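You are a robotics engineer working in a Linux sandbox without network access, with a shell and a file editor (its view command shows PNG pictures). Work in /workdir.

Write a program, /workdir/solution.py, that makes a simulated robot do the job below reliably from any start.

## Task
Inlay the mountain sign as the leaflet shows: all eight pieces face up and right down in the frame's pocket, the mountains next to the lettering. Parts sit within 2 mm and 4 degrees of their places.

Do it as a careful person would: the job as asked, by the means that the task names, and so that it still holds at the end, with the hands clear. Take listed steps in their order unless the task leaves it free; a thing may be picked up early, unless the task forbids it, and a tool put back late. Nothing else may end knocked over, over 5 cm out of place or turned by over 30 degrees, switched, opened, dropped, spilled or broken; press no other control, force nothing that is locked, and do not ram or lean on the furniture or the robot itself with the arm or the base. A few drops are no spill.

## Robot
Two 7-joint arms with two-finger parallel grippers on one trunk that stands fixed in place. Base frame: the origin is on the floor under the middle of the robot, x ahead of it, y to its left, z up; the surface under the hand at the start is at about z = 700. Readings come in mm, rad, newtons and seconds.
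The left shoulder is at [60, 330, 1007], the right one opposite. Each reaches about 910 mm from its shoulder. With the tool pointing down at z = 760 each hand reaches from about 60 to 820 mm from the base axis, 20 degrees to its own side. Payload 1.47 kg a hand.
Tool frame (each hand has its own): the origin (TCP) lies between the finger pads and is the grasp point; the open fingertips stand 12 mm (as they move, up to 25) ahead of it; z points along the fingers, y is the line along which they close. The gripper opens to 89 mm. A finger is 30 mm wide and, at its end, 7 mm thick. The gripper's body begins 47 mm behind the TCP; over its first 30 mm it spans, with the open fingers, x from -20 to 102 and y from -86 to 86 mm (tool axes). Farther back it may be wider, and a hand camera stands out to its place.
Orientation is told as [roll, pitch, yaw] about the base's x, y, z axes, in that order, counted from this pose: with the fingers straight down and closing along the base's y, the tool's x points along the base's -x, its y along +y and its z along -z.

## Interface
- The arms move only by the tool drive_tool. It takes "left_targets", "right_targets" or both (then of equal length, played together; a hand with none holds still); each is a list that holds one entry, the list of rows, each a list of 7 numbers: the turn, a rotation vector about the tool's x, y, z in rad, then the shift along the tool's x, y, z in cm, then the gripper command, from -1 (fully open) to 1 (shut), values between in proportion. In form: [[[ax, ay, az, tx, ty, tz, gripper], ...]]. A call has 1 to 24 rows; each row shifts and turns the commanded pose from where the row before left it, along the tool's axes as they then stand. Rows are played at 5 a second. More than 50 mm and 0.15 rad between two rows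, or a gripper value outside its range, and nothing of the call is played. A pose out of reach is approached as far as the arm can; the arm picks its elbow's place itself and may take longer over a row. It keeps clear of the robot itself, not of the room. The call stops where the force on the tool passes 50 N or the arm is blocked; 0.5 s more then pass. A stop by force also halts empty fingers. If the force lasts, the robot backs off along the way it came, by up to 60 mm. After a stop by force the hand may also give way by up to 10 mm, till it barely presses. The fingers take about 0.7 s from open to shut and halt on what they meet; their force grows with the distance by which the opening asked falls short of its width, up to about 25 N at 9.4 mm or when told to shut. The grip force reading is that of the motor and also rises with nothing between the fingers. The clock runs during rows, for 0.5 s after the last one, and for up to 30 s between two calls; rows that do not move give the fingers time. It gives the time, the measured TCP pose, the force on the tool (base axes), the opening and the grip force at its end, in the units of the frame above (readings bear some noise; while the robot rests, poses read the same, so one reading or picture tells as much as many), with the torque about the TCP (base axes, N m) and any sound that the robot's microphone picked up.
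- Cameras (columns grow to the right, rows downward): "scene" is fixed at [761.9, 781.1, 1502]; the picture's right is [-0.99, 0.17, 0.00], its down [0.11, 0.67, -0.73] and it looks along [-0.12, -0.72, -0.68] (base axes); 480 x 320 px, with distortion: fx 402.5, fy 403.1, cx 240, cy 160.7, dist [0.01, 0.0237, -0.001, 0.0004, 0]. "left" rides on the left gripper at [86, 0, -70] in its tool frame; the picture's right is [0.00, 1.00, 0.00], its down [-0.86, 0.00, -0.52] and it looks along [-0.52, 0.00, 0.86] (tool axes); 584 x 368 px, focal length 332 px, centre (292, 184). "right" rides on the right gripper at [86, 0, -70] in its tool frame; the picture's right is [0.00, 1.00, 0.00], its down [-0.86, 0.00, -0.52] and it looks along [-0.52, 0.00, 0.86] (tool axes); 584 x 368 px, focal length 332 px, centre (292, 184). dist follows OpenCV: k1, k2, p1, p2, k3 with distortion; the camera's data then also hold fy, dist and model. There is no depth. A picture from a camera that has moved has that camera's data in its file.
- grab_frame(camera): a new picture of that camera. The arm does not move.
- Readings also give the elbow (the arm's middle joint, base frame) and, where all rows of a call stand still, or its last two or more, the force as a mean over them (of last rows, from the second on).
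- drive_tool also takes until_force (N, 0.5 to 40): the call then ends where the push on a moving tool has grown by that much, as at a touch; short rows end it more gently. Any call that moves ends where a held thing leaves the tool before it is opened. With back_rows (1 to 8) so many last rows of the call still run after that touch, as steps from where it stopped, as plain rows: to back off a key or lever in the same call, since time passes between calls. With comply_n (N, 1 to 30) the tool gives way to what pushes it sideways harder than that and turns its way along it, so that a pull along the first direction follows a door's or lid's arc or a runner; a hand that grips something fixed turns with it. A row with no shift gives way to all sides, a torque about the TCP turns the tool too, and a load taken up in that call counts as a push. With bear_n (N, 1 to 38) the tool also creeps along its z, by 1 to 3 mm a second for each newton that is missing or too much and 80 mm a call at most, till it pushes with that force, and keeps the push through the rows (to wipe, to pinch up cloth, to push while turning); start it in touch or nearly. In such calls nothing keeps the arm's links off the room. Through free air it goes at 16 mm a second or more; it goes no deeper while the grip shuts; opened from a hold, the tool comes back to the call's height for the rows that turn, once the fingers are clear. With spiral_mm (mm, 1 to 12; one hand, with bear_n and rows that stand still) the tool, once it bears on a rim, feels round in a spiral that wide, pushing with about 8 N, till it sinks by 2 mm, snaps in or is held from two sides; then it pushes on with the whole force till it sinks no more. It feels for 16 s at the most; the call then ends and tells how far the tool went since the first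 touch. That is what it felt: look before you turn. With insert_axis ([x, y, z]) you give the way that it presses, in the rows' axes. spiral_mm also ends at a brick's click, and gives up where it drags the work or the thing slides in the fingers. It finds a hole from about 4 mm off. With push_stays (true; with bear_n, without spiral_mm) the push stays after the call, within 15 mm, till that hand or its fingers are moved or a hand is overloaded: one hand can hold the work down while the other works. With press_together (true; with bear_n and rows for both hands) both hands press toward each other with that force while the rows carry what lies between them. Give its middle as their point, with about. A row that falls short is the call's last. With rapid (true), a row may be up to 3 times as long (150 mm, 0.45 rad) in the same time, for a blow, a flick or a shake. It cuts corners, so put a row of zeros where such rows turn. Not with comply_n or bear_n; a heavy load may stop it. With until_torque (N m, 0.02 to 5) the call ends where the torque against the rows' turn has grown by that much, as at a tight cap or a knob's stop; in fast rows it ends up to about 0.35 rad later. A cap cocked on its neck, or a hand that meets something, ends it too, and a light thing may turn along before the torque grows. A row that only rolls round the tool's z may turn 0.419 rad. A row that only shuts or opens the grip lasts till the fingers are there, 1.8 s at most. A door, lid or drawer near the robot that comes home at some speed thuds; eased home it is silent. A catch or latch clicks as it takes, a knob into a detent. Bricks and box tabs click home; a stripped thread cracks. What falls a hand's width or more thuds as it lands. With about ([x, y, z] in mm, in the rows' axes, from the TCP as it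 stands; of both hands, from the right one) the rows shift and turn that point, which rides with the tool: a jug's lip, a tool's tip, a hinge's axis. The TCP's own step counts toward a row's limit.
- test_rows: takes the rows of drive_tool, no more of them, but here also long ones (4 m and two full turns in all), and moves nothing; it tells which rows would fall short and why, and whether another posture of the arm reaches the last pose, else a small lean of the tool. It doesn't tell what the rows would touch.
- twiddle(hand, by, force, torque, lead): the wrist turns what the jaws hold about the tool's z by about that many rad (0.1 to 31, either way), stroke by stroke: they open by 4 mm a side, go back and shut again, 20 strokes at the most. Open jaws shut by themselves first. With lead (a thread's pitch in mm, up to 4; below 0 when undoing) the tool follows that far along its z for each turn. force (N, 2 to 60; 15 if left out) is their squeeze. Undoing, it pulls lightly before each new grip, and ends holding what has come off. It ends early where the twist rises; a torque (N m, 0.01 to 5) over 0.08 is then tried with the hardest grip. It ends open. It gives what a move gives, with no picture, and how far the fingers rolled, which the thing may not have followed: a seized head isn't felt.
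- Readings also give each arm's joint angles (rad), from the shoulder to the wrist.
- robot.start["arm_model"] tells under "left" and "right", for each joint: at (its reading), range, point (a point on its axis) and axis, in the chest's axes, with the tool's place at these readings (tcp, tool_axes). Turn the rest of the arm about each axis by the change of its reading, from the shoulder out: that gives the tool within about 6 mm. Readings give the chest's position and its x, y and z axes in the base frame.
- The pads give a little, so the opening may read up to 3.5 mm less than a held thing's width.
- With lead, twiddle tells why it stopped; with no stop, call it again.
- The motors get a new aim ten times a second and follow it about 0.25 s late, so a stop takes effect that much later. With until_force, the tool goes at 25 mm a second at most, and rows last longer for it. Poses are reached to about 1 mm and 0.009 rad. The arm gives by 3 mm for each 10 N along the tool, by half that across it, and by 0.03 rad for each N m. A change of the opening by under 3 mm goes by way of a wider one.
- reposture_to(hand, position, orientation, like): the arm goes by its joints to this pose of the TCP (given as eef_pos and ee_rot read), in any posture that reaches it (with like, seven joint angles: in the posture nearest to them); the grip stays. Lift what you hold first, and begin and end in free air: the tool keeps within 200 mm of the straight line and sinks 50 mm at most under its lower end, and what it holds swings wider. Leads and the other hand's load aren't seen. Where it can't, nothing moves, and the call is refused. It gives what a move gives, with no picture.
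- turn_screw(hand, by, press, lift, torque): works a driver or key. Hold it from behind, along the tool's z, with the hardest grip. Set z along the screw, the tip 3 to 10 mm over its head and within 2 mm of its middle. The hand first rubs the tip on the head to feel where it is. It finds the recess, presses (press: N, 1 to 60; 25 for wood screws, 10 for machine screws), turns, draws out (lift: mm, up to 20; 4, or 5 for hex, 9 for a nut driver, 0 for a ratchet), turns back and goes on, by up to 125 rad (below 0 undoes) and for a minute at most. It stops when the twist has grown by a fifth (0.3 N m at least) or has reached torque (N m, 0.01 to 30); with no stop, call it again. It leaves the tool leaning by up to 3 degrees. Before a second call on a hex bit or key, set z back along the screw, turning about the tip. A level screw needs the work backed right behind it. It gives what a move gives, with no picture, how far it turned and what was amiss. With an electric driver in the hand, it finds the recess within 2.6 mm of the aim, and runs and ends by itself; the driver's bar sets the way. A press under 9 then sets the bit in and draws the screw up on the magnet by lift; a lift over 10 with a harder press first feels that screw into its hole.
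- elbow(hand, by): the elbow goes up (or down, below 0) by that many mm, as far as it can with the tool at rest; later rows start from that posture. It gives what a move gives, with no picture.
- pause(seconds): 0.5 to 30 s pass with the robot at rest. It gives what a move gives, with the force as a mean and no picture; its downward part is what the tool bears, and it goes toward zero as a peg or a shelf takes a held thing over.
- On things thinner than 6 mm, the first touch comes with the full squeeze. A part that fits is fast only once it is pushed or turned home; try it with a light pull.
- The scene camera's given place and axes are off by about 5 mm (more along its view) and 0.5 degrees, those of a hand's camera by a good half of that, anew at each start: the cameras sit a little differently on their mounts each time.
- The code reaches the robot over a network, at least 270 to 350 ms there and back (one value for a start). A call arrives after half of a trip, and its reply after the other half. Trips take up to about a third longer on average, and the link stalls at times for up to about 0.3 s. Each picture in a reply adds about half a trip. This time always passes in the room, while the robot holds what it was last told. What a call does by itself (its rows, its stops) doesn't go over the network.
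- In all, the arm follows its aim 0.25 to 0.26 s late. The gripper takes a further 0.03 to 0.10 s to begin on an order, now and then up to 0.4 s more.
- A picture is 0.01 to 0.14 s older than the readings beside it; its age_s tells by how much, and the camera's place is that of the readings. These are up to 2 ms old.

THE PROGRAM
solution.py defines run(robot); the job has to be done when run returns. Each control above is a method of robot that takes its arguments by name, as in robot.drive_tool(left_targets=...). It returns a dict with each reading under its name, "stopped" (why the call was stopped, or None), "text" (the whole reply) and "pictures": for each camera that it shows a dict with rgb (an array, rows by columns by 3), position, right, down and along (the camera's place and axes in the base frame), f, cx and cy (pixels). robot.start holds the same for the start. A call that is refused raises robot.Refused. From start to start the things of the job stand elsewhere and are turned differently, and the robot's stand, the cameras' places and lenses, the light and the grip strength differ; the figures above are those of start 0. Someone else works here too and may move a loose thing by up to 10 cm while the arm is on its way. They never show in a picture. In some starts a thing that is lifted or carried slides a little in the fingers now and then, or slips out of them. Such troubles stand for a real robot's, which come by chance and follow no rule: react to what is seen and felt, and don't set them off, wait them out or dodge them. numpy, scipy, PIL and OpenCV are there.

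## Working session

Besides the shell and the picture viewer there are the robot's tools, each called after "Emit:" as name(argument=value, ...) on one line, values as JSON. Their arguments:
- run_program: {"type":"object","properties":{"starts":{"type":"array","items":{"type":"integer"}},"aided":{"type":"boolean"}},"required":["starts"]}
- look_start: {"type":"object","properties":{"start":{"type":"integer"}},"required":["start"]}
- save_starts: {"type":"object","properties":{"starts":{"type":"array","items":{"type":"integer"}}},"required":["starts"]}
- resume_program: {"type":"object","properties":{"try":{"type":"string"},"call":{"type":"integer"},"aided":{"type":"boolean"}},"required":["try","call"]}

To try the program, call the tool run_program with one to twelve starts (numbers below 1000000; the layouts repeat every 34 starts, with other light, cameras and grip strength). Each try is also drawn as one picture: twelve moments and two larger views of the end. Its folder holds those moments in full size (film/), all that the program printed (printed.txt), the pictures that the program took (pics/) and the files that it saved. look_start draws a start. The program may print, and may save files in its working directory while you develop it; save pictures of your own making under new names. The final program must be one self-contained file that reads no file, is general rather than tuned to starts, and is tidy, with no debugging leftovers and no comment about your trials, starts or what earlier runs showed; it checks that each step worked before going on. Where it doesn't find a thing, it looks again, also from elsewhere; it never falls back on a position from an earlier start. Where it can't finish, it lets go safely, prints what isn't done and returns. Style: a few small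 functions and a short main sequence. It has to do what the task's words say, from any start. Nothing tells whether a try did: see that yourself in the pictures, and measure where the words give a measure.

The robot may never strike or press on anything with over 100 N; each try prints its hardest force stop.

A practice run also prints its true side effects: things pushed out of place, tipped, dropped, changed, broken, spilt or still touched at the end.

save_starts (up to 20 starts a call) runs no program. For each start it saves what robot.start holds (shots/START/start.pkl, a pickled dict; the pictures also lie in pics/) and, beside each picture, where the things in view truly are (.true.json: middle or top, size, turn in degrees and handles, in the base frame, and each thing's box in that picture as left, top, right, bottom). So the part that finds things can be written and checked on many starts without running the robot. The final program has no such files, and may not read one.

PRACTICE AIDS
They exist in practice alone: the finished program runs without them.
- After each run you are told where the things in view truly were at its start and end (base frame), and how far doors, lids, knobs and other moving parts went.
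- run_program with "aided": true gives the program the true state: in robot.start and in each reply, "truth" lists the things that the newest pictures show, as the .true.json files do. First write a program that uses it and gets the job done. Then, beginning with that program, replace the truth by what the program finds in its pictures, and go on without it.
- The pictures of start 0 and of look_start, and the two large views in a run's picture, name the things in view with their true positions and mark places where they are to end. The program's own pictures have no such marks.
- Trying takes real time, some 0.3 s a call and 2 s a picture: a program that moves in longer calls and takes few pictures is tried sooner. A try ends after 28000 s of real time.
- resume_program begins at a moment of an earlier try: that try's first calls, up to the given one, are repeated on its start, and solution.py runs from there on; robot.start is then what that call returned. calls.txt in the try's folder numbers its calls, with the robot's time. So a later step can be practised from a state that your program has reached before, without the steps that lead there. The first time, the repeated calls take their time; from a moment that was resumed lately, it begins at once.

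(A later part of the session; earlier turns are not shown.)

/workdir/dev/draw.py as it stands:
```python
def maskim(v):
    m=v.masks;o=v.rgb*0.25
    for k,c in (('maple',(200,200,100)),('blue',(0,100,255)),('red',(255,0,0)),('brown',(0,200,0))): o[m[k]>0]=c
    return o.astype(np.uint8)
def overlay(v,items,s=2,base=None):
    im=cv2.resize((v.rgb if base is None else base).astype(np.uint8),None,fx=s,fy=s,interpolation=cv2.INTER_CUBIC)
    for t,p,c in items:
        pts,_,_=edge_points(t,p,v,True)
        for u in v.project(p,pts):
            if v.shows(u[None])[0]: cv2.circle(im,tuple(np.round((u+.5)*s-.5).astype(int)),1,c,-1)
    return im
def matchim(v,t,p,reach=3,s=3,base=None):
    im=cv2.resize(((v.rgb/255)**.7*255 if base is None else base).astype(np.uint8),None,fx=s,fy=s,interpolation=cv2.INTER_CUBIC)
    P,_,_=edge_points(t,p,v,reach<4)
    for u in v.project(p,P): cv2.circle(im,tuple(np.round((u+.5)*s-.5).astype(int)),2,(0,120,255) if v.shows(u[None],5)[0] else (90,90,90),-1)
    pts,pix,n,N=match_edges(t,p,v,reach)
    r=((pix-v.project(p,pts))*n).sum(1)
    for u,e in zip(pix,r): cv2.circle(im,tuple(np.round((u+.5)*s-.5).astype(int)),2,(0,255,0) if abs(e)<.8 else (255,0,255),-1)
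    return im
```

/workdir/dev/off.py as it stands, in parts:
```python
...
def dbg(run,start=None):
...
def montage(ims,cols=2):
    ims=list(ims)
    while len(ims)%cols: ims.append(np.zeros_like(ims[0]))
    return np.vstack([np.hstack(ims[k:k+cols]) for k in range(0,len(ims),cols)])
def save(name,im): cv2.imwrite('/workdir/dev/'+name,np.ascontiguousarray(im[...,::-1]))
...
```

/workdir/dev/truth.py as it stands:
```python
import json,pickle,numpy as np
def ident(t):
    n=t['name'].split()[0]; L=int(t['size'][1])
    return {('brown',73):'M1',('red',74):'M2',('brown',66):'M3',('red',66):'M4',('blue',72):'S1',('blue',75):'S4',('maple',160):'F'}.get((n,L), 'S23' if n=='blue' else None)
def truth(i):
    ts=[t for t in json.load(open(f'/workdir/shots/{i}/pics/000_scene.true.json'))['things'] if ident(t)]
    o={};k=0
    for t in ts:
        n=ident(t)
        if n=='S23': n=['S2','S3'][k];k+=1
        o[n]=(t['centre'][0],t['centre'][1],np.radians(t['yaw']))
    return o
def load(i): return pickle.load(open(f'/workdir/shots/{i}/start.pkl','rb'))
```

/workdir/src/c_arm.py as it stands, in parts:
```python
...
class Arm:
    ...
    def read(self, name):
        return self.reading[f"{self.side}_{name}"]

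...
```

```bash
cd /workdir && cat src/b_vision.py; cat dev/logpatch.py dev/off.py
```

```text
# ---------------------------------------------------------------- seeing

def camera_pose(picture):
    pose = shift(*picture["position"])
    axes = np.array([picture["right"], picture["down"], picture["along"]]).T
    pose[:3, :3] = Rotation.from_matrix(axes).as_matrix()
    return pose


def table_white(rgb):
    """The colour of the bright, neutral part of a picture."""
    top = rgb.max(2).astype(float)
    neutral = top - rgb.min(2) < 0.2 * top
    return np.median(rgb[neutral & (top >= np.percentile(top[neutral], 60))], axis=0)


def colour_masks(rgb, white):
    r, g, b = np.moveaxis((cv2.GaussianBlur(rgb, (0, 0), 0.7) + 3) / white, 2, 0)
    warm, yellow, bright = np.log(r / g), np.log(g / b), np.maximum(r, b)
    masks = {
        "blue": ((warm + yellow < -0.36) & (bright > 0.2)) | ((yellow > 0.65) & (warm < 0.4)),
        "red": warm > 0.56,
        "brown": (warm - 0.6 * yellow > 0.09) & (warm > 0.16) & (warm < 0.56) & (bright < 0.9),
        "maple": (warm + yellow > 0.15) & (yellow > 0.06) & (yellow < 0.45)
                 & (warm - 0.6 * yellow < 0.09) & (bright > 0.4),
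    }
    return {name: mask.astype(np.float32) for name, mask in masks.items()}


def sample(image, pixels):
    return map_coordinates(image, [pixels[..., 1], pixels[..., 0]], order=1, mode="nearest")


class Relief:
    """The heights of the table and of flat things on it, drawn a little lean in 1 mm cells."""
    CORNER = np.array([0, -800])

    def __init__(self, things, level):
        self.things = things
        heights = np.full((1600, 1200), level, np.float32)
        for thing in things:
            tops = [(thing.outline, thing.height)] + [(rectangle(*POCKET), FLOOR)] * bool(thing.lips)
            for outline, z in tops if slant(thing.pose) < 0.1 else []:
                top = apply(thing.pose, at_height(outline, z))
                cv2.fillConvexPoly(heights, np.round(top[:, :2] - self.CORNER).astype(np.int32), top[:, 2].min())
        heights = cv2.morphologyEx(heights, cv2.MORPH_CLOSE, np.ones((3, 3), np.uint8))
        self.heights = cv2.erode(heights, np.ones((5, 5), np.uint8))

    def depth(self, points):
        """How far points lie under the surface."""
        x, y = np.moveaxis(np.round(points[..., :2] - self.CORNER).astype(int), -1, 0)
        return self.heights[y.clip(0, 1599), x.clip(0, 1199)] - points[..., 2]

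    def covers(self, points, eye):
        sight = unit(eye - points)
        return np.any([self.depth(points + way * sight) > 1.5 for way in (2, 7, 13, 21, 32)], axis=0)


class View:
    """A picture from a hand camera, with the pose that the hand had."""

    def __init__(self, arm, picture):
        self.arm = arm
        self.rgb = picture["rgb"].astype(np.float32)
        self.hand = camera_pose(picture) @ inverse(arm.given_mount)
        self.hand[:3, 3] = arm.read("eef_pos")      # the place that the moves are counted from
        self.focal = picture["f"]
        self.centre = np.array([picture["cx"], picture["cy"]]) - 0.5
        self.size = np.array(self.rgb.shape[1::-1])
        self.masks = colour_masks(self.rgb, arm.white)
        self.relief = None
        self.hidden = np.zeros(self.rgb.shape[:2], np.uint8)
        for box, side in itertools.product(hand_boxes(arm.read("finger_gap"))[:3], (1, -1)):
            self.hide(self.hand, np.array(list(itertools.product(*box.T))) * [1, side, 1], 1)

    def hide(self, pose, corners, margin):
        hull = cv2.convexHull(np.round(self.project(pose, corners)).astype(np.int32))
        cv2.fillConvexPoly(self.hidden, hull, 1)
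        cv2.polylines(self.hidden, [hull], True, 1, 2 * margin)

    def behind(self, things):
        """The same view without the parts that these things cover."""
        view = copy.copy(self)
        view.hidden = self.hidden.copy()
        for thing in things:
            view.hide(thing.pose, thing.corners, 4)
        return view

    def among(self, relief):
        """The same view without the points that lie behind this relief."""
        view = copy.copy(self)
        view.relief = relief
        return view

    @property
    def camera(self):
        return self.hand @ self.arm.mount

    def pixels(self, seen):
        """Pixels of points given in the camera's axes."""
        return seen[:, :2] / np.maximum(seen[:, 2:], 5) * self.focal + self.centre

    def project(self, pose, points):
        return self.pixels(apply(inverse(self.camera) @ pose, points))

    def rays(self, pixels):
        return np.c_[(pixels - self.centre) / self.focal, np.ones(len(pixels))]

    def point_at(self, pixel, z):
        """Where a pixel's ray comes down to a height, or None."""
        camera = self.camera
        ray = camera[:3, :3] @ self.rays(np.array([pixel]))[0]
        return camera[:3, 3] + ray * (z - camera[2, 3]) / ray[2] if ray[2] < -0.2 else None

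    def shows(self, pixels, margin=0):
        inside = ((pixels >= margin) & (pixels <= self.size - 1 - margin)).all(axis=-1)
        return inside & (sample(self.hidden, pixels) == 0)


def edge_points(thing, pose, view, inner):
    """Points on a thing's outline in a view, and on its inner edges if asked.

    Returns them with their edges' directions and the normals away from the thing's colour.
    """
    eye = (inverse(pose) @ view.camera)[:3, 3]
    found = []
    for edges, is_lip in ((thing.edges, False), (thing.lips if inner else [], True)):
        for a, b, one, other in edges:
            sight, along = unit(eye - (a + b) / 2), unit(b - a)
            least, most = sorted([one @ sight, other @ sight])
            out = unit(np.cross(along, sight))
            out *= np.sign(out @ (one + other if least <= 0 else other))
            if most < 0.05:
                continue
            if is_lip:
                offset = 0
            elif least <= 0:
                offset = thing.rounding * out
            elif inner and least > 0.12 and not thing.lips:
                offset = thing.rounding * unit(one + other)
            else:
                continue
            length = np.linalg.norm(np.diff(view.project(pose, np.array([a, b])), axis=0))
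            steps = np.linspace(0, 1, int(np.clip(length / 8, 2, 24)) + 2)[1:-1, None]
            points = a + steps * (b - a) + offset
            found += [(p, along, out) for p in points[~thing.snowy(points)]]
    found = np.array(found).reshape(-1, 3, 3)
    if view.relief:
        found = found[~view.relief.covers(apply(pose, found[:, 0]), view.camera[:3, 3])]
    return np.moveaxis(found[view.shows(view.project(pose, found[:, 0]), 5)], 1, 0)


def match_edges(thing, pose, view, reach):
    """Look across each edge for its place in the picture: by colour if far, by contrast if near.

    Returns the matched points, their pixels and normals, and how many points were looked for.
    """
    near = reach < 5
    points, along, out = edge_points(thing, pose, view, near)
    pixels = view.project(pose, points)
    tangent = unit(view.project(pose, points + along) - pixels)
    normal = tangent[:, ::-1] * [1, -1]
    normal *= np.sign(((view.project(pose, points + out) - pixels) * normal).sum(1))[:, None]
    offsets = np.arange(-reach - 3, reach + 3.1, 0.5)
    grid = (pixels[:, None, None] + offsets[:, None, None] * normal[:, None, None]
            + np.arange(-3, 4, 1.5)[:, None] * tangent[:, None, None])
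    if near:
        rgb = np.stack([sample(view.rgb[..., c], grid).mean(2) for c in range(3)], axis=-1)
        energy = gaussian_filter1d(np.square(np.gradient(rgb, axis=1)).sum(2), 1.6, axis=1)
        strength = np.sqrt(energy[:, 6:-6]) / 2
    else:
        own = sample(view.masks[thing.colour], grid).mean(2)
        strength = own[:, 3:-9] + own[:, 1:-11] - own[:, 9:-3] - own[:, 11:-1]
    offsets, index = offsets[6:-6], np.arange(len(points))
    best = (strength * (1 - 0.3 * (offsets / reach) ** 2)).argmax(1).clip(1, len(offsets) - 2)
    low, peak, high = (strength[index, best + k] for k in (-1, 0, 1))
    fine = (0.5 * (low - high) / np.minimum(low - 2 * peak + high, -1e-6)).clip(-1, 1)
    matched = pixels + normal * (offsets[best] + 0.5 * fine)[:, None]
    return points[peak > 1], matched[peak > 1], normal[peak > 1], len(points)


def solve(residuals, x, spread, scale):
    """Robust Gauss-Newton steps from x, held back by the spread expected of each unknown."""
    stiffness = np.diag(1 / np.square(spread))
    for softness in (4, 2, 1, 1):
        now = residuals(x)
        slope = np.array([residuals(x + 1e-4 * e) - now for e in np.eye(len(x))]).T / 1e-4
        weight = 1 / (1 + (now / (scale * softness)) ** 2) ** 2 / (2 * scale) ** 2
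        x = x - np.linalg.solve((slope.T * weight) @ slope + stiffness,
                                (slope.T * weight) @ now + stiffness @ x)
    return x


FLAT = np.array([30, 30, 1e-3, 1e-5, 1e-5, 0.5])       # spreads: may only slide and turn
LEVEL = np.array([30, 30, 2, 1e-5, 1e-5, 0.5])         # may also lie higher or lower
SETTLED = np.array([30, 30, 0.1, 1e-5, 1e-5, 0.5])
FREE = np.array([30, 30, 20, 0.4, 0.4, 0.5])
MOUNT = np.array([3, 3, 3, 0.007, 0.007, 0.007])


def fit(thing, start, views, spread=FLAT, reaches=(12, 6, 3, 2), mount=False, axes=np.eye(4)):
    """Fit a thing's edges to the views, with the camera's mount too if asked.

    The spreads count along the given axes, which ride with the thing. Returns the pose and
    the share of the edge points that lie on an edge in the pictures.
    """
    arm, spread = views[0].arm, np.r_[spread, MOUNT] if mount else spread
    x = np.zeros(len(spread))

    def place(x):
        if mount:
            arm.mount = arm.given_mount @ twist(x[6:])
        return start @ axes @ twist(x[:6]) @ inverse(axes)

    def residuals(x):
        pose = place(x)
        return np.concatenate([((view.project(pose, points) - pixels) * normal).sum(1)
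                               for view, (points, pixels, normal, _) in zip(views, matches)])

    for reach in reaches:
        matches = [match_edges(thing, place(x), view, reach) for view in views]
        x = solve(residuals, x, spread, reach / 4)
    return place(x), (np.abs(residuals(x)) < 0.8).sum() / max(12, sum(m[3] for m in matches))


def stencil(thing, pose, view):
    """Weights that add up a colour mask to 1 where the thing lies so, and their corner pixel."""
    hull = cv2.convexHull(view.project(pose, thing.corners).astype(np.float32))[:, 0]
    border = max(2, int(0.1 * np.sqrt(cv2.contourArea(hull))))
    corner = np.floor(hull.min(0)).astype(int) - border
    body = np.zeros((np.ceil(hull.max(0)).astype(int) - corner + border + 1)[::-1], np.uint8)
    cv2.fillConvexPoly(body, np.round((hull - corner) * 8).astype(np.int32), 1, shift=3)
    ring = cv2.dilate(body, np.ones((2 * border + 1,) * 2, np.uint8)) - body
    if isinstance(thing, Frame):
        pocket = view.project(pose, at_height(rectangle(*POCKET), RIM))
        cv2.fillConvexPoly(body, np.round(pocket - corner).astype(np.int32), 0)
    elif thing.peak is not None:
        snow = view.project(pose, np.r_[thing.face[thing.snowy(thing.face)], [thing.peak]])
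        cv2.fillConvexPoly(body, cv2.convexHull(np.round(snow - corner).astype(np.int32)), 0)
    return (body / body.sum() - ring / ring.sum()).astype(np.float32), corner


def window(image, corner, size):
    """A part of an image, filled up with zeros beyond its borders."""
    move = np.array([[1, 0, -corner[0]], [0, 1, -corner[1]]], float)
    return cv2.warpAffine(image, move, tuple(int(n) for n in size), flags=cv2.INTER_NEAREST)


def likeness(thing, pose, view):
    """How well the patch of the thing's colour has its outline: 1 at best."""
    middle = apply(inverse(view.camera) @ pose, np.zeros((1, 3)))
    if middle[0, 2] < 60 or np.abs(view.pixels(middle) - view.centre).max() > view.centre[0]:
        return 0.0
    weights, corner = stencil(thing, pose, view)
    return float((window(view.masks[thing.colour], corner, weights.shape[::-1]) * weights).sum())


def candidates(thing, view, z):
    """Rough poses of a thing lying flat, the best few for each patch of its colour."""
    mask = view.masks[thing.colour]
    patches = cv2.morphologyEx(mask, cv2.MORPH_OPEN, np.ones((5, 5), np.uint8)).astype(np.uint8)
    _, _, stats, middles = cv2.connectedComponentsWithStats(patches)
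    for (x, y, w, h, area), middle in zip(stats[1:], middles[1:]):
        spot = view.point_at(middle, z + thing.height / 2)
        if spot is None or np.hypot(*spot[:2]) > 1100:
            continue
        place = shift(spot[0], spot[1], z)
        expected = (stencil(thing, place, view)[0] > 0).sum()
        if not 0.4 * expected < area < 5 * expected:
            continue
        found = []
        for yaw in np.radians(np.arange(0, 360, 10)):
            weights, corner = stencil(thing, place @ turn(z=yaw), view)
            slack = np.array([w, h]) // 2
            scores = cv2.matchTemplate(window(mask, corner - slack, weights.shape[::-1] + 2 * slack),
                                       weights, cv2.TM_CCORR)
            _, score, _, where = cv2.minMaxLoc(scores)
            spot = view.point_at(middle + where - slack, z + thing.height / 2)
            if spot is not None and score > 0.45:
                found.append((score, shift(spot[0], spot[1], z) @ turn(z=yaw)))
        kept = []
        for _, pose in sorted(found, key=lambda f: -f[0]):
            if len(kept) < 3 and all(apart(pose, k)[0] > 20 or apart(pose, k)[1] > 0.5 for k in kept):
                kept.append(pose)
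        yield from kept


def painted(thing, pose, view):
    """Whether the frame's lettering or a mountain's snow shows where it belongs."""
    if isinstance(thing, Frame):
        strip = np.mgrid[-67:-55:1.0, -70:70:1.0][::-1].reshape(2, -1).T
        grey = sample(view.rgb[..., 1], view.project(pose, at_height(strip, RIM))).reshape(12, -1)
        return np.median(np.abs(grey[:, 4:] - grey[:, :-4]).mean(0)) > 0.06 * grey.mean()
    if thing.peak is None:
        return True
    grey = sample(view.rgb[..., 1], view.project(pose, thing.face))
    snow = np.linalg.norm(thing.face - thing.peak, axis=1) < 13
    own = sample(view.masks[thing.colour], view.project(pose, thing.face[snow]))
    return own.mean() < 0.5 and np.median(grey[snow]) > 1.6 * np.median(grey[~snow])


def quality(thing, pose, views, support):
    """How sure a fit is, from 0 to 1."""
    if not any(painted(thing, pose, view) for view in views):
        return 0.0
    return (support + np.mean([likeness(thing, pose, view) for view in views])) / 2


def sightings(thing, views, z, spread=LEVEL):
    """Fitted poses at which the views may show a thing, each with its quality, the best first."""
    found = []
    for view in views:
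        for pose in candidates(thing, view, z):
            if any(apart(pose, p)[0] < 8 and apart(pose, p)[1] < 0.2 for _, p in found):
                continue
            pose, _ = fit(thing, pose, [view], reaches=(12, 6))
            shown = [v for v in views if v is view or v.shows(v.project(pose, thing.face)).all()]
            pose, support = fit(thing, pose, shown, spread, reaches=(6, 3, 2))
            found.append((quality(thing, pose, shown, support), pose))
    return sorted(found, key=lambda f: -f[0])


class Evidence:
    """What a view says for or against many poses of a piece at once."""

    def __init__(self, view, piece):
        self.view, self.piece = view, piece
        own = view.masks[piece.colour]
        self.own = cv2.morphologyEx(own, cv2.MORPH_CLOSE, np.ones((9, 9), np.uint8))
        alike = [thing for thing in view.relief.things if thing.colour == piece.colour]
        self.unexplained = cv2.morphologyEx(own * (1 - view.behind(alike).hidden), cv2.MORPH_OPEN,
                                            np.ones((3, 3), np.uint8))
        grey = cv2.GaussianBlur(np.log(view.rgb + 20) * 60 - 150, (0, 0), 0.7).clip(0, 255)
        edges = cv2.Canny(grey.astype(np.uint8), 8, 16, L2gradient=True) > 0
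        dx, dy = (cv2.Sobel(grey, -1, *order) for order in ((1, 0), (0, 1)))
        across = np.arctan2(2 * (dx * dy).sum(2), (dx ** 2 - dy ** 2).sum(2))
        self.distance = np.array([
            cv2.distanceTransform(np.uint8(~edges | (np.cos(across - k * np.pi / 6) < 0.85)), cv2.DIST_L2, 3)
            for k in range(12)])

    def look_up(self, image, pixels, *layer):
        column, row = np.moveaxis(np.round(pixels).clip(0, self.view.size - 1).astype(int), -1, 0)
        return image[(*layer, row, column)]

    def project(self, points):
        return self.view.project(np.eye(4), points.reshape(-1, 3)).reshape(*points.shape[:-1], 2)

    def covered(self, points):
        return ((self.look_up(self.view.hidden, self.project(points)) > 0)
                | self.view.relief.covers(points, self.view.camera[:3, 3]))

    def score(self, poses, blur):
        """High where the edges lie on edges, the piece's colour is inside and none is left outside."""
        piece, eye = self.piece, self.view.camera[:3, 3]
        a, b, one, other = np.moveaxis(np.array(piece.edges), 1, 0)
        sight = np.einsum("nji,nj->ni", poses[:, :3, :3], eye - poses[:, :3, 3])[:, None] - a
        facing = ((sight * one).sum(2) > 0) | ((sight * other).sum(2) > 0)
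        start, end = apply_each(poses, a), apply_each(poses, b)
        way = self.project(end) - self.project(start)
        layer = np.round(np.arctan2(-way[..., 0], way[..., 1]) * 12 / np.pi).astype(int) % 12
        points = start + np.linspace(0.1, 0.9, 5)[:, None, None, None] * (end - start)
        weight = facing * np.linalg.norm(way, axis=2) * ~self.covered(points) / 5
        near = np.exp(-self.look_up(self.distance, self.project(points), layer) / blur)
        middle = piece.corners.mean(0)
        inner = apply_each(poses, middle + 0.75 * (piece.corners - middle))
        outer = apply_each(poses, middle + 1.3 * (np.r_[piece.corners, (a + b) / 2] - middle))
        return ((near * weight).sum((0, 2)) / (weight.sum((0, 2)) + 40)
                + 0.5 * np.maximum(self.look_up(self.own, self.project(inner)), self.covered(inner)).mean(1)
                - 0.3 * self.look_up(self.unexplained, self.project(outer)).mean(1))

    def gain(self, pose):
        """The share of the piece's outline that is filled with colour that nothing else explains."""
        hull = np.zeros(self.own.shape, np.uint8)
        corners = np.round(self.view.project(pose, self.piece.corners)).astype(np.int32)
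        cv2.fillConvexPoly(hull, cv2.convexHull(corners), 1)
        return (self.unexplained * hull).sum() / max(1, hull.sum())


def locate(piece, views, spot, level, guesses):
    """The pose of a piece that lies anyhow near a spot, and how well it fits the views."""
    random, relief = np.random.default_rng(0), views[0].relief
    evidence, middle = [Evidence(view, piece) for view in views], shift(z=piece.height / 2)
    grid = np.mgrid[-130:130:4, -130:130:4, 8:62:4].reshape(3, -1).T + [*spot, level]
    votes = [np.where(e.view.shows(pixels), 2 * e.look_up(e.own, pixels) + e.look_up(e.unexplained, pixels) - 2, 0)
             for e in evidence for pixels in [e.project(grid)]]
    grid = grid[(np.sum(votes, axis=0) >= 2) & (relief.depth(grid) < -6)]

    def scattered(count, distance, angles):
        poses = np.tile(np.eye(4), (count, 1, 1))
        poses[:, :3, :3] = Rotation.from_rotvec(random.normal(size=(count, 3)) * angles).as_matrix()
        poses[:, :3, 3] = random.normal(size=(count, 3)) * distance
        return poses

    def scores(poses, blur):
        sunk = relief.depth(apply_each(poses, piece.shell[::5])).max(1)
        return (np.mean([e.score(poses, blur) for e in evidence], axis=0)
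                - np.maximum(np.maximum(sunk - blur, -sunk - 3 * blur), 0) / 30)

    def search(tilt):
        poses = scattered(6000, 0, [0, 0, 9]) @ scattered(6000, 2, [0.25, 0.25, 0]) @ tilt(6000)
        poses[:, :3, 3] += random.choice(grid, len(poses))
        poses = poses[np.argsort(-scores(poses @ inverse(middle), 6))[:60]]
        for size in np.geomspace(4, 0.6, 14):
            tried = poses @ scattered(20 * len(poses), size, size / 25).reshape(20, -1, 4, 4)
            tried[0] = poses
            merit = scores(tried.reshape(-1, 4, 4) @ inverse(middle), 1 + size).reshape(20, -1)
            order = np.argsort(-merit.max(0))[:int(0.85 * len(poses)) + 1]
            poses = tried[merit.argmax(0)[order], order]
        return list(poses[:2] @ inverse(middle))

    def ranked(pose, spread, bonus=0.0):
        pose, support = fit(piece, pose, views, spread, (4, 3, 2))
        gain = np.mean([e.gain(pose) for e in evidence])
        return support + scores(pose[None], 1.5)[0] + gain + bonus, support, pose

    upright, over = np.eye(4), turn(x=np.pi)
    standing = np.array([turn(-np.pi / 2 * y, np.pi / 2 * x) for _, _, (x, y) in sides(piece.outline)])
    tilts = [lambda n: upright, lambda n: upright, lambda n: over, lambda n: random.choice(standing, n),
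             lambda n: scattered(n, 0, 3)]
    loose = [ranked(pose, FREE) for tilt in tilts * (len(grid) >= 10) for pose in search(tilt)]
    floors = [shift(*pose[:2, 3], z) @ turn(z=heading(pose)) for _, _, pose in loose
              for z in (level, level + FLOOR) if slant(pose) < 0.15 and abs(pose[2, 3] - z) < 5]
    found = loose + [ranked(pose, FLAT, bonus=0.15) for pose in guesses + floors]
    for r in sorted(found, key=lambda r: -r[0])[:4]: log("    rank", *r)
    return max(found, key=lambda f: f[0], default=(0, 0, None))


def detail(view, coarse):
    """A view's brightness without what is coarser than so many pixels."""
    grey = 330 * np.sqrt(view.rgb.mean(2) / float(view.arm.white.mean()))
    return cv2.GaussianBlur(grey, (0, 0), 0.8) - cv2.GaussianBlur(grey, (0, 0), coarse)


def edge_image(image, least=15):
    return cv2.Canny((128 + image / 2).clip(0, 255).astype(np.uint8), least, 1.5 * least, L2gradient=True)


def stereo(first, others):
    """Points on sharp edges, in the first camera's axes, from a sweep over depths."""
    def near_edges(image):
        return cv2.blur(image, (7, 7))[rows, columns]

    lens = np.array([[first.focal, 0, first.centre[0]], [0, first.focal, first.centre[1]], [0, 0, 1]])
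    own = detail(first, 3)
    sharp = edge_image(detail(first, 30)) & cv2.dilate(edge_image(own), np.ones((2, 2), np.uint8))
    rows, columns = np.nonzero(sharp * (1 - cv2.dilate(first.hidden, np.ones((15, 15), np.uint8))))
    nearness = np.linspace(1 / 900, 1 / 170, 240)
    scores = np.ones((len(others), len(nearness), len(rows)), np.float32)
    for view, score in zip(others, scores):
        between, image = inverse(view.camera) @ first.camera, detail(view, 3)
        for k, near in enumerate(nearness):
            warp = lens @ (between[:3, :3] + np.outer(between[:3, 3], [0, 0, near])) @ inverse(lens)
            seen = cv2.warpPerspective(image, warp, own.shape[::-1],
                                       flags=cv2.INTER_LINEAR | cv2.WARP_INVERSE_MAP)
            score[k] = 2 * near_edges(seen * own) / (near_edges(seen ** 2 + own ** 2) + 1)
    worst, scores = scores.min(0), scores.mean(0)
    best, index = scores.argmax(0).clip(1, len(nearness) - 2), np.arange(len(rows))
    low, peak, high = (scores[best + k, index] for k in (-1, 0, 1))
    rival = np.where(np.abs(np.arange(len(nearness))[:, None] - best) > 4, worst, -1).max(0)
    fine = (0.5 * (low - high) / np.minimum(low - 2 * peak + high, -1e-6)).clip(-1, 1)
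    depth = 1 / (nearness[best] + fine * (nearness[1] - nearness[0]))
    sure = worst[best, index] > np.maximum(0.72, rival + 0.1)
    points = (first.rays(np.c_[columns, rows]) * depth[:, None])[sure]
    return points[cKDTree(points).query_ball_point(points, 8, return_length=True) >= 5]


def witnessed(points, views):
    """For each point, how many of the views show its place, and how many show an edge there."""
    counts = np.zeros((len(points), 2))
    for view in views:
        pixels = view.project(np.eye(4), points)
        distance = cv2.distanceTransform(255 - edge_image(detail(view, 30), 10), cv2.DIST_L2, 3)
        counts += view.shows(pixels, 5)[:, None] * np.c_[np.ones(len(points)), sample(distance, pixels) < 3]
    return counts


import pickle as _pk
np.set_printoptions(precision=2,suppress=True,linewidth=200)
def _fmt(x):
    if isinstance(x,str): return x[:70]
    if isinstance(x,np.ndarray) and x.shape==(4,4):
        r=rotvec(x)
        if abs(x[2,2])>.5 and x[2,2]>0: return f"<{x[0,3]:.1f} {x[1,3]:.1f} {x[2,3]:.1f} yaw {np.degrees(heading(x)):.1f} tilt {np.degrees(x[2,0]):.1f},{np.degrees(x[2,1]):.1f}>"
        return f"<{x[0,3]:.1f} {x[1,3]:.1f} {x[2,3]:.1f} az {np.degrees(np.arctan2(-x[1,0],-x[0,0])):.1f} z {x[0,2]:.2f},{x[1,2]:.2f}>"
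    if isinstance(x,(float,np.floating)): return f"{x:.2f}"
    if isinstance(x,(list,tuple)): return '['+' '.join(map(_fmt,x))+']'
    return str(x)
_S={'n':0,'clock':0,'views':[]}
def log(*a): print(f"[{_S['n']} {_S['clock']:.0f}s]",*map(_fmt,a))
class _Proxy:
    def __init__(s,r): s._r=r; s.start=r.start; s.Refused=r.Refused
    def __getattr__(s,k):
        f=getattr(s._r,k)
        def g(**kw):
            _S['n']+=1; r=f(**kw); _S['clock']=r.get('clock',_S['clock'])
            if k=='test_rows' and 'short' in r['text']: print('  test:',r['text'][:300])
            if r.get('stopped') and 'as much as was asked' not in r['stopped']: print('  STOP',r['stopped'][:200])
            return r
        return g
_look=Arm.look
def _look2(self):
    pic=self.robot.grab_frame(camera=self.side)["pictures"][self.side]
    _S['views'].append(dict(n=_S['n'],side=self.side,pic={k:v for k,v in pic.items() if k!='rgb'},jpg=cv2.imencode('.png',pic['rgb'])[1],given=self.given_mount,mount=self.mount,white=self.white,gap=self.read("finger_gap"),pos=self.read("eef_pos"),rot=self.read("ee_rot")))
    return View(self,pic)
Arm.look=_look2
_follow=Arm.follow
def _follow2(self,poses,**o):
    if o: log('TIGHT')
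    try: _follow(self,poses,**o)
    finally:
        if len(poses)>6:
            s,r,_,_=self.posture(self.pose)
            log('  at',self.side,self.pose,f'stretch {s:.0f} roll {r:.2f}/{self.roll:.2f}')
Arm.follow=_follow2
_track=track
def track(thing,pose,view,*a,**k):
    r=None
    try:
        r=_track(thing,pose,view,*a,**k); return r
    finally: _S.setdefault('tracks',[]).append((len(_S['views'])-1,thing.name,pose,r))
_watch=watch
def watch(arm):
    piece=arm.load; g=piece.grasp; ok=False
    try:
        v=_watch(arm); ok=True; return v
    finally: _S.setdefault('tracks',[]).append((len(_S['views'])-1,piece.name,arm.pose@inverse(g),piece.pose if ok else None))
_run=run
_Bench=Bench
class Bench(_Bench):
    def __init__(s,r): _Bench.__init__(s,r); _S['bench']=s
def run(robot):
    try: _run(_Proxy(robot))
    finally:
        b=_S.get('bench')
        _pk.dump(dict(views=_S['views'],others=b.others,tracks=_S.get('tracks'),poses=[t.pose for t in [b.frame,*b.pieces]],ground=b.ground),open('dbg.pkl','wb'))
import sys,time,pickle,json,glob; sys.path.insert(0,'/workdir/dev')
from truth import *
exec(''.join(open(f).read() for f in sorted(glob.glob('/workdir/src/[a-f]_*.py'))))
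exec(open('/workdir/dev/draw.py').read())
np.set_printoptions(precision=2,suppress=True,linewidth=200)
def log(*a): print(*a)
class R:
    def __init__(s,i): s.start=load(i)
def dbg(run,start=None):
    d=pickle.load(open(f'/workdir/runs/{run}/dbg.pkl','rb'))
    i=int(run.split('start')[-1])
    b=Bench(R(i%34 if i%34<24 else 0))
    V=[]
    for v in d['views']:
        a=b.arms[v['side']=='right']; a.given_mount=v['given']; a.mount=v['mount']; a.white=v['white']
    for v in d['views']:
        a=b.arms[v['side']=='right']
        a.reading=dict(a.reading); a.reading[a.side+'_finger_gap']=v.get('gap',0)
        a.reading[a.side+'_eef_pos']=v.get('pos',(camera_pose(v['pic'])@inverse(v['given']))[:3,3])
        V.append(View(a,dict(v['pic'],rgb=cv2.imdecode(v['jpg'],1)))); V[-1].n=v['n']
    for t,p in zip([b.frame,*b.pieces],d['poses']): t.pose=p
    b.others=d.get('others',np.zeros((0,3))); b.ground=d['ground']; b.refresh()
    return b,V,d
def montage(ims,cols=2):
    ims=list(ims)
    while len(ims)%cols: ims.append(np.zeros_like(ims[0]))
    return np.vstack([np.hstack(ims[k:k+cols]) for k in range(0,len(ims),cols)])
def save(name,im): cv2.imwrite('/workdir/dev/'+name,np.ascontiguousarray(im[...,::-1]))
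def topmap(b,extra=()):
    s=1.4; im=np.full((1120,1120,3),255,np.uint8)
    def px(p): return (int((400-p[1])*s),int((1100-p[0])*s))
    for g in range(-400,1200,100):
        cv2.line(im,px((g,-500)),px((g,500)),(230,230,230)); cv2.line(im,px((0,g)),px((1200,g)),(230,230,230))
        cv2.putText(im,str(g),px((g,395)),0,.4,(0,0,0)); cv2.putText(im,str(g),px((310,g)),0,.4,(0,0,0))
    P=b.points[np.argsort(b.points[:,2])]
    for p in P:
        c=cv2.applyColorMap(np.uint8([[np.clip(np.sqrt(max(0,p[2]-700)/280)*255,0,255)]]),cv2.COLORMAP_JET)[0,0][::-1]
        cv2.circle(im,px(p),1,tuple(map(int,c)),-1)
    for t in [b.frame,*b.pieces]:
        if t.pose is not None: cv2.polylines(im,[np.array([px(p) for p in apply(t.pose,at_height(t.outline,0))])],True,(0,0,0))
    for poly,c in extra: cv2.polylines(im,[np.array([px(p) for p in poly])],True,c)
    return im
def scatter(P,xr,yr,s=2.5,C=None,polys=()):
    im=np.full((int((yr[1]-yr[0])*s),int((xr[1]-xr[0])*s),3),255,np.uint8)
    px=lambda p:(int((p[0]-xr[0])*s),int((yr[1]-p[1])*s))
    for g in range(-2000,2000,20):
        c=(200,200,200) if g%100==0 else (238,238,238)
        cv2.line(im,px((g,yr[0])),px((g,yr[1])),c); cv2.line(im,px((xr[0],g)),px((xr[1],g)),c)
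        if g%100==0: cv2.putText(im,str(g),px((g,yr[0]+2)),0,.4,(0,0,0)); cv2.putText(im,str(g),px((xr[0],g)),0,.4,(0,0,0))
    for k,p in enumerate(P): cv2.circle(im,px(p),1,(0,0,200) if C is None else tuple(map(int,C[k])),-1)
    for poly,c in polys: cv2.polylines(im,[np.array([px(p) for p in poly])],True,c)
    return im
```

```bash
cd /workdir && ls runs/025_start0 | head; tail -30 runs/025_start0/printed.txt | cut -c1-200; for s in 15 20 1 3 4; do echo == $s; grep -E "Looking again|TIGHT|nudge|STOP|Not done|Giving" runs/025_start$s/printed.txt | cut -c1-150; done; cat dev/t8.py; ls dev
```

```text
calls.txt
dbg.pkl
film
film.png
pics
printed.txt
solution.py
[790 1824s]     rank 2.73 0.79 <403.0 -66.7 716.8 az 80.2 z 0.01,-0.00>
[790 1824s]     rank 2.73 0.79 <403.0 -66.7 716.8 az 80.2 z 0.01,-0.00>
[790 1824s]     rank 2.72 0.79 <403.0 -66.7 716.8 az 80.2 z 0.01,-0.00>
[790 1824s] located blue sky piece 2 2.73 0.79 <403.0 -66.7 716.8 az 80.2 z 0.01,-0.00> <67.7 -226.5 4.2 az -159.4 z -0.00,0.01>
[790 1824s] found blue sky piece 4 0.94 <493.4 11.9 699.6 yaw -143.1 tilt -0.0,0.0>
[790 1824s] found blue sky piece 3 0.93 <660.0 35.7 699.6 yaw -126.4 tilt 0.0,0.0>
[790 1824s] PLAN blue sky piece 2 left 7.41 39.70 57.70 <-2.1 -6.0 -13.6 yaw 90.0 tilt -37.4,0.0> <402.9 -66.6 717.9 az -40.3 z -0.01,-0.01>
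[792 1844s]   at left <447.1 -70.4 776.8 az -9.5 z -0.63,0.11> stretch 630 roll 2.69/2.77
[797 1852s]   gentle 2.00 4.20
[798 1854s] gripped 39.70 39.70 <0.5 -0.2 -0.8 yaw 0.2 tilt -0.1,-0.2> [-0.20 -0.30 0.20]
[799 1856s]   at left <436.2 -71.1 773.1 az -10.0 z -0.63,0.11> stretch 622 roll 2.70/2.79
[800 1856s]   watch blue sky piece 2 0.76 <0.4 0.1 0.0 yaw -0.0 tilt 0.0,0.0>
[802 1866s]   at left <382.8 -93.4 765.8 az -130.4 z 0.42,0.49> stretch 522 roll -2.42/-1.54
[805 1874s] laid <-0.2 0.0 -1.7 yaw -0.1 tilt 0.1,-0.3>
[809 1882s]   at left <560.7 -14.8 954.7 az -74.8 z 0.00,0.01> stretch 567 roll -2.44/-2.35
[810 1882s] frame [0.80 0.00 0.00] <589.2 -119.5 699.6 yaw -120.5 tilt 0.0,-0.0>
[812 1887s]   at left <425.3 -65.2 899.6 az -179.8 z 0.20,-0.00> stretch 449 roll -1.01/-1.01
[815 1892s]   at left <423.2 13.3 879.0 az -105.1 z -0.04,-0.14> stretch 408 roll -1.85/-1.83
[819 1895s]     rank 2.69 0.78 <403.0 -67.0 716.9 az -40.1 z 0.00,-0.02>
[819 1895s]     rank 2.68 0.78 <403.0 -67.0 716.9 az -40.1 z 0.00,-0.02>
[819 1895s]     rank 2.68 0.78 <403.1 -66.9 716.9 az -40.1 z 0.00,-0.02>
[819 1895s]     rank 2.67 0.77 <403.1 -66.9 716.9 az -40.1 z 0.00,-0.02>
[819 1895s] located blue sky piece 2 2.69 0.78 <403.0 -67.0 716.9 az -40.1 z 0.00,-0.02> <67.1 -226.0 4.3 az 80.3 z 0.02,0.02>
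[819 1895s] found blue sky piece 4 0.87 <492.6 12.1 699.6 yaw -143.0 tilt -0.0,0.0>
Looking again: the blue sky piece 2 cannot be brought to a handy place.
Giving up: too many tries.
[820 1906s]   at left <308.3 345.5 1041.3 az -30.1 z 0.01,0.00> stretch 329 roll -2.55/-2.80
Not done: the blue sky piece 2 is not inlaid.
Not done: the blue sky piece 3 is not inlaid.
Not done: the blue sky piece 4 is not inlaid.
== 15
Looking again: the brown mountain piece 1 has not been seen yet.
  STOP stopped in row 8 (right hand): the held thing left the tool; the commanded pose is now the measured one
Looking again: the brown mountain piece 1 slipped out of the fingers.
Looking again: the red mountain piece 4 has not been seen yet.
  STOP stopped in row 9 (left hand): the held thing left the tool; the commanded pose is now the measured one
Looking again: the blue sky piece 2 slipped out of the fingers.
  STOP stopped in row 7 (right hand): the held thing left the tool; the commanded pose is now the measured one
Looking again: the blue sky piece 4 slipped out of the fingers.
== 20
  STOP stopped in row 8 (right hand): the held thing left the tool; the commanded pose is now the measured one
Looking again: the blue sky piece 4 slipped out of the fingers.
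== 1
Looking again: the blue sky piece 1 is not where it was.
Looking again: the frame is not where it was.
== 3
== 4
Looking again: the fingers met something beside the blue sky piece 3.
Looking again: the left arm fell short.
exec(open('/workdir/dev/world.py').read())
# dry run of the planner through all pieces
def az(p): return round(np.degrees(np.arctan2(-p[1,0],-p[0,0])))
for i in map(int,sys.argv[1:]):
    b=world(i); out=[]; t0=time.time()
    for n,piece in zip(NAMES,b.pieces):
        for rep in range(3):
            b.refresh(without=piece); plan=None; t=time.time(); skipped=0
            for p in itertools.chain(direct_plans(b,piece)[:6],fetch_plans(b,piece)):
                arm=p.arm; take=piece.pose@p.grasp
                leave=(b.frame.pose@piece.slot if p.goal is None else p.goal)@p.grasp
                arrive=overhead(arm,leave) if p.goal is None else lifted(leave)
                s=shift(*b.frame.pose[:2,3],800)@tool(-.6)
                come,t1=route(b,arm,s,arm.posture(s)[1],hover(take),p.gap)
                carry,t2=route(b,arm,lifted(take),arm.posture(take)[1],arrive,p.width,apply(inverse(p.grasp),piece.shell))
                if t1 or t2: skipped+=1; continue
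                plan=p; break
            if plan is None: out.append(f'{n}:NONE'); break
            b.active=arm; free=room_to_grasp(b,plan,piece.pose)[0]
            lean=round(np.degrees(np.arccos(-take[2,2]))); top=max(q[2,3] for q in carry)
            out.append(f"{n}{arm.side[0].upper()}{'' if plan.goal is None else '*w%d'%plan.width}"+(f' l{lean}' if lean else '')+(f' f{free:.0f}' if free<5 else '')+(f' z{top:.0f}' if top>790 else '')+(f' skip{skipped}' if skipped else '')+(f' {time.time()-t:.0f}s' if time.time()-t>4 else ''))
            if plan.goal is None: break
            piece.pose=plan.goal
        piece.inlaid=True
    print(i,' | '.join(out),flush=True)
a.png
b.png
cl_012_start17.pkl
cl_012_start21.pkl
cl_012_start22.pkl
cl_015_start0.pkl
cl_015_start1.pkl
cl_015_start17.pkl
cl_015_start2.pkl
cl_015_start22.pkl
cl_015_start3.pkl
cl_015_start4.pkl
cl_015_start5.pkl
cloud17.npy
clouds.py
col.py
draw.py
ed.py
leaf.png
lib0.py
logpatch.py
m.png
m_left_0.png
m_left_1.png
m_left_2.png
m_right_0.png
m_right_1.png
m_right_2.png
m_scene_0.png
m_scene_1.png
m_scene_2.png
main_q.py
main_survey.py
main_x1.py
main_x2.py
main_x3.py
main_xpick.py
meas.py
mont.py
o1.txt
o2.txt
off.py
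sol_016.py
src_009
src_012
src_015
src_015b
src_018
t10.py
t11.py
t12.py
t13.py
t14.py
t15.py
t2.py
t3.py
t4.py
t5.py
t6.py
t7.py
t8.py
t9.py
t_vis.py
tab.py
top_009_start0.png
top_009_start17.png
truth.py
world.py
```

```bash
cd /workdir && cat > dev/t20.py <<'EOF'
exec(open('/workdir/dev/off.py').read())
b,V,d=dbg('025_start0')
ims=[v.rgb.astype(np.uint8) for v in V if v.n in (316,324,327,330,339,352,355,370)]
print([v.n for v in V if 310<v.n<380])
save('m.png',montage(ims,2))
EOF
python3 dev/t20.py
```

```text
[312, 316, 321, 324, 327, 330, 339, 349, 352, 355, 358, 370]
```

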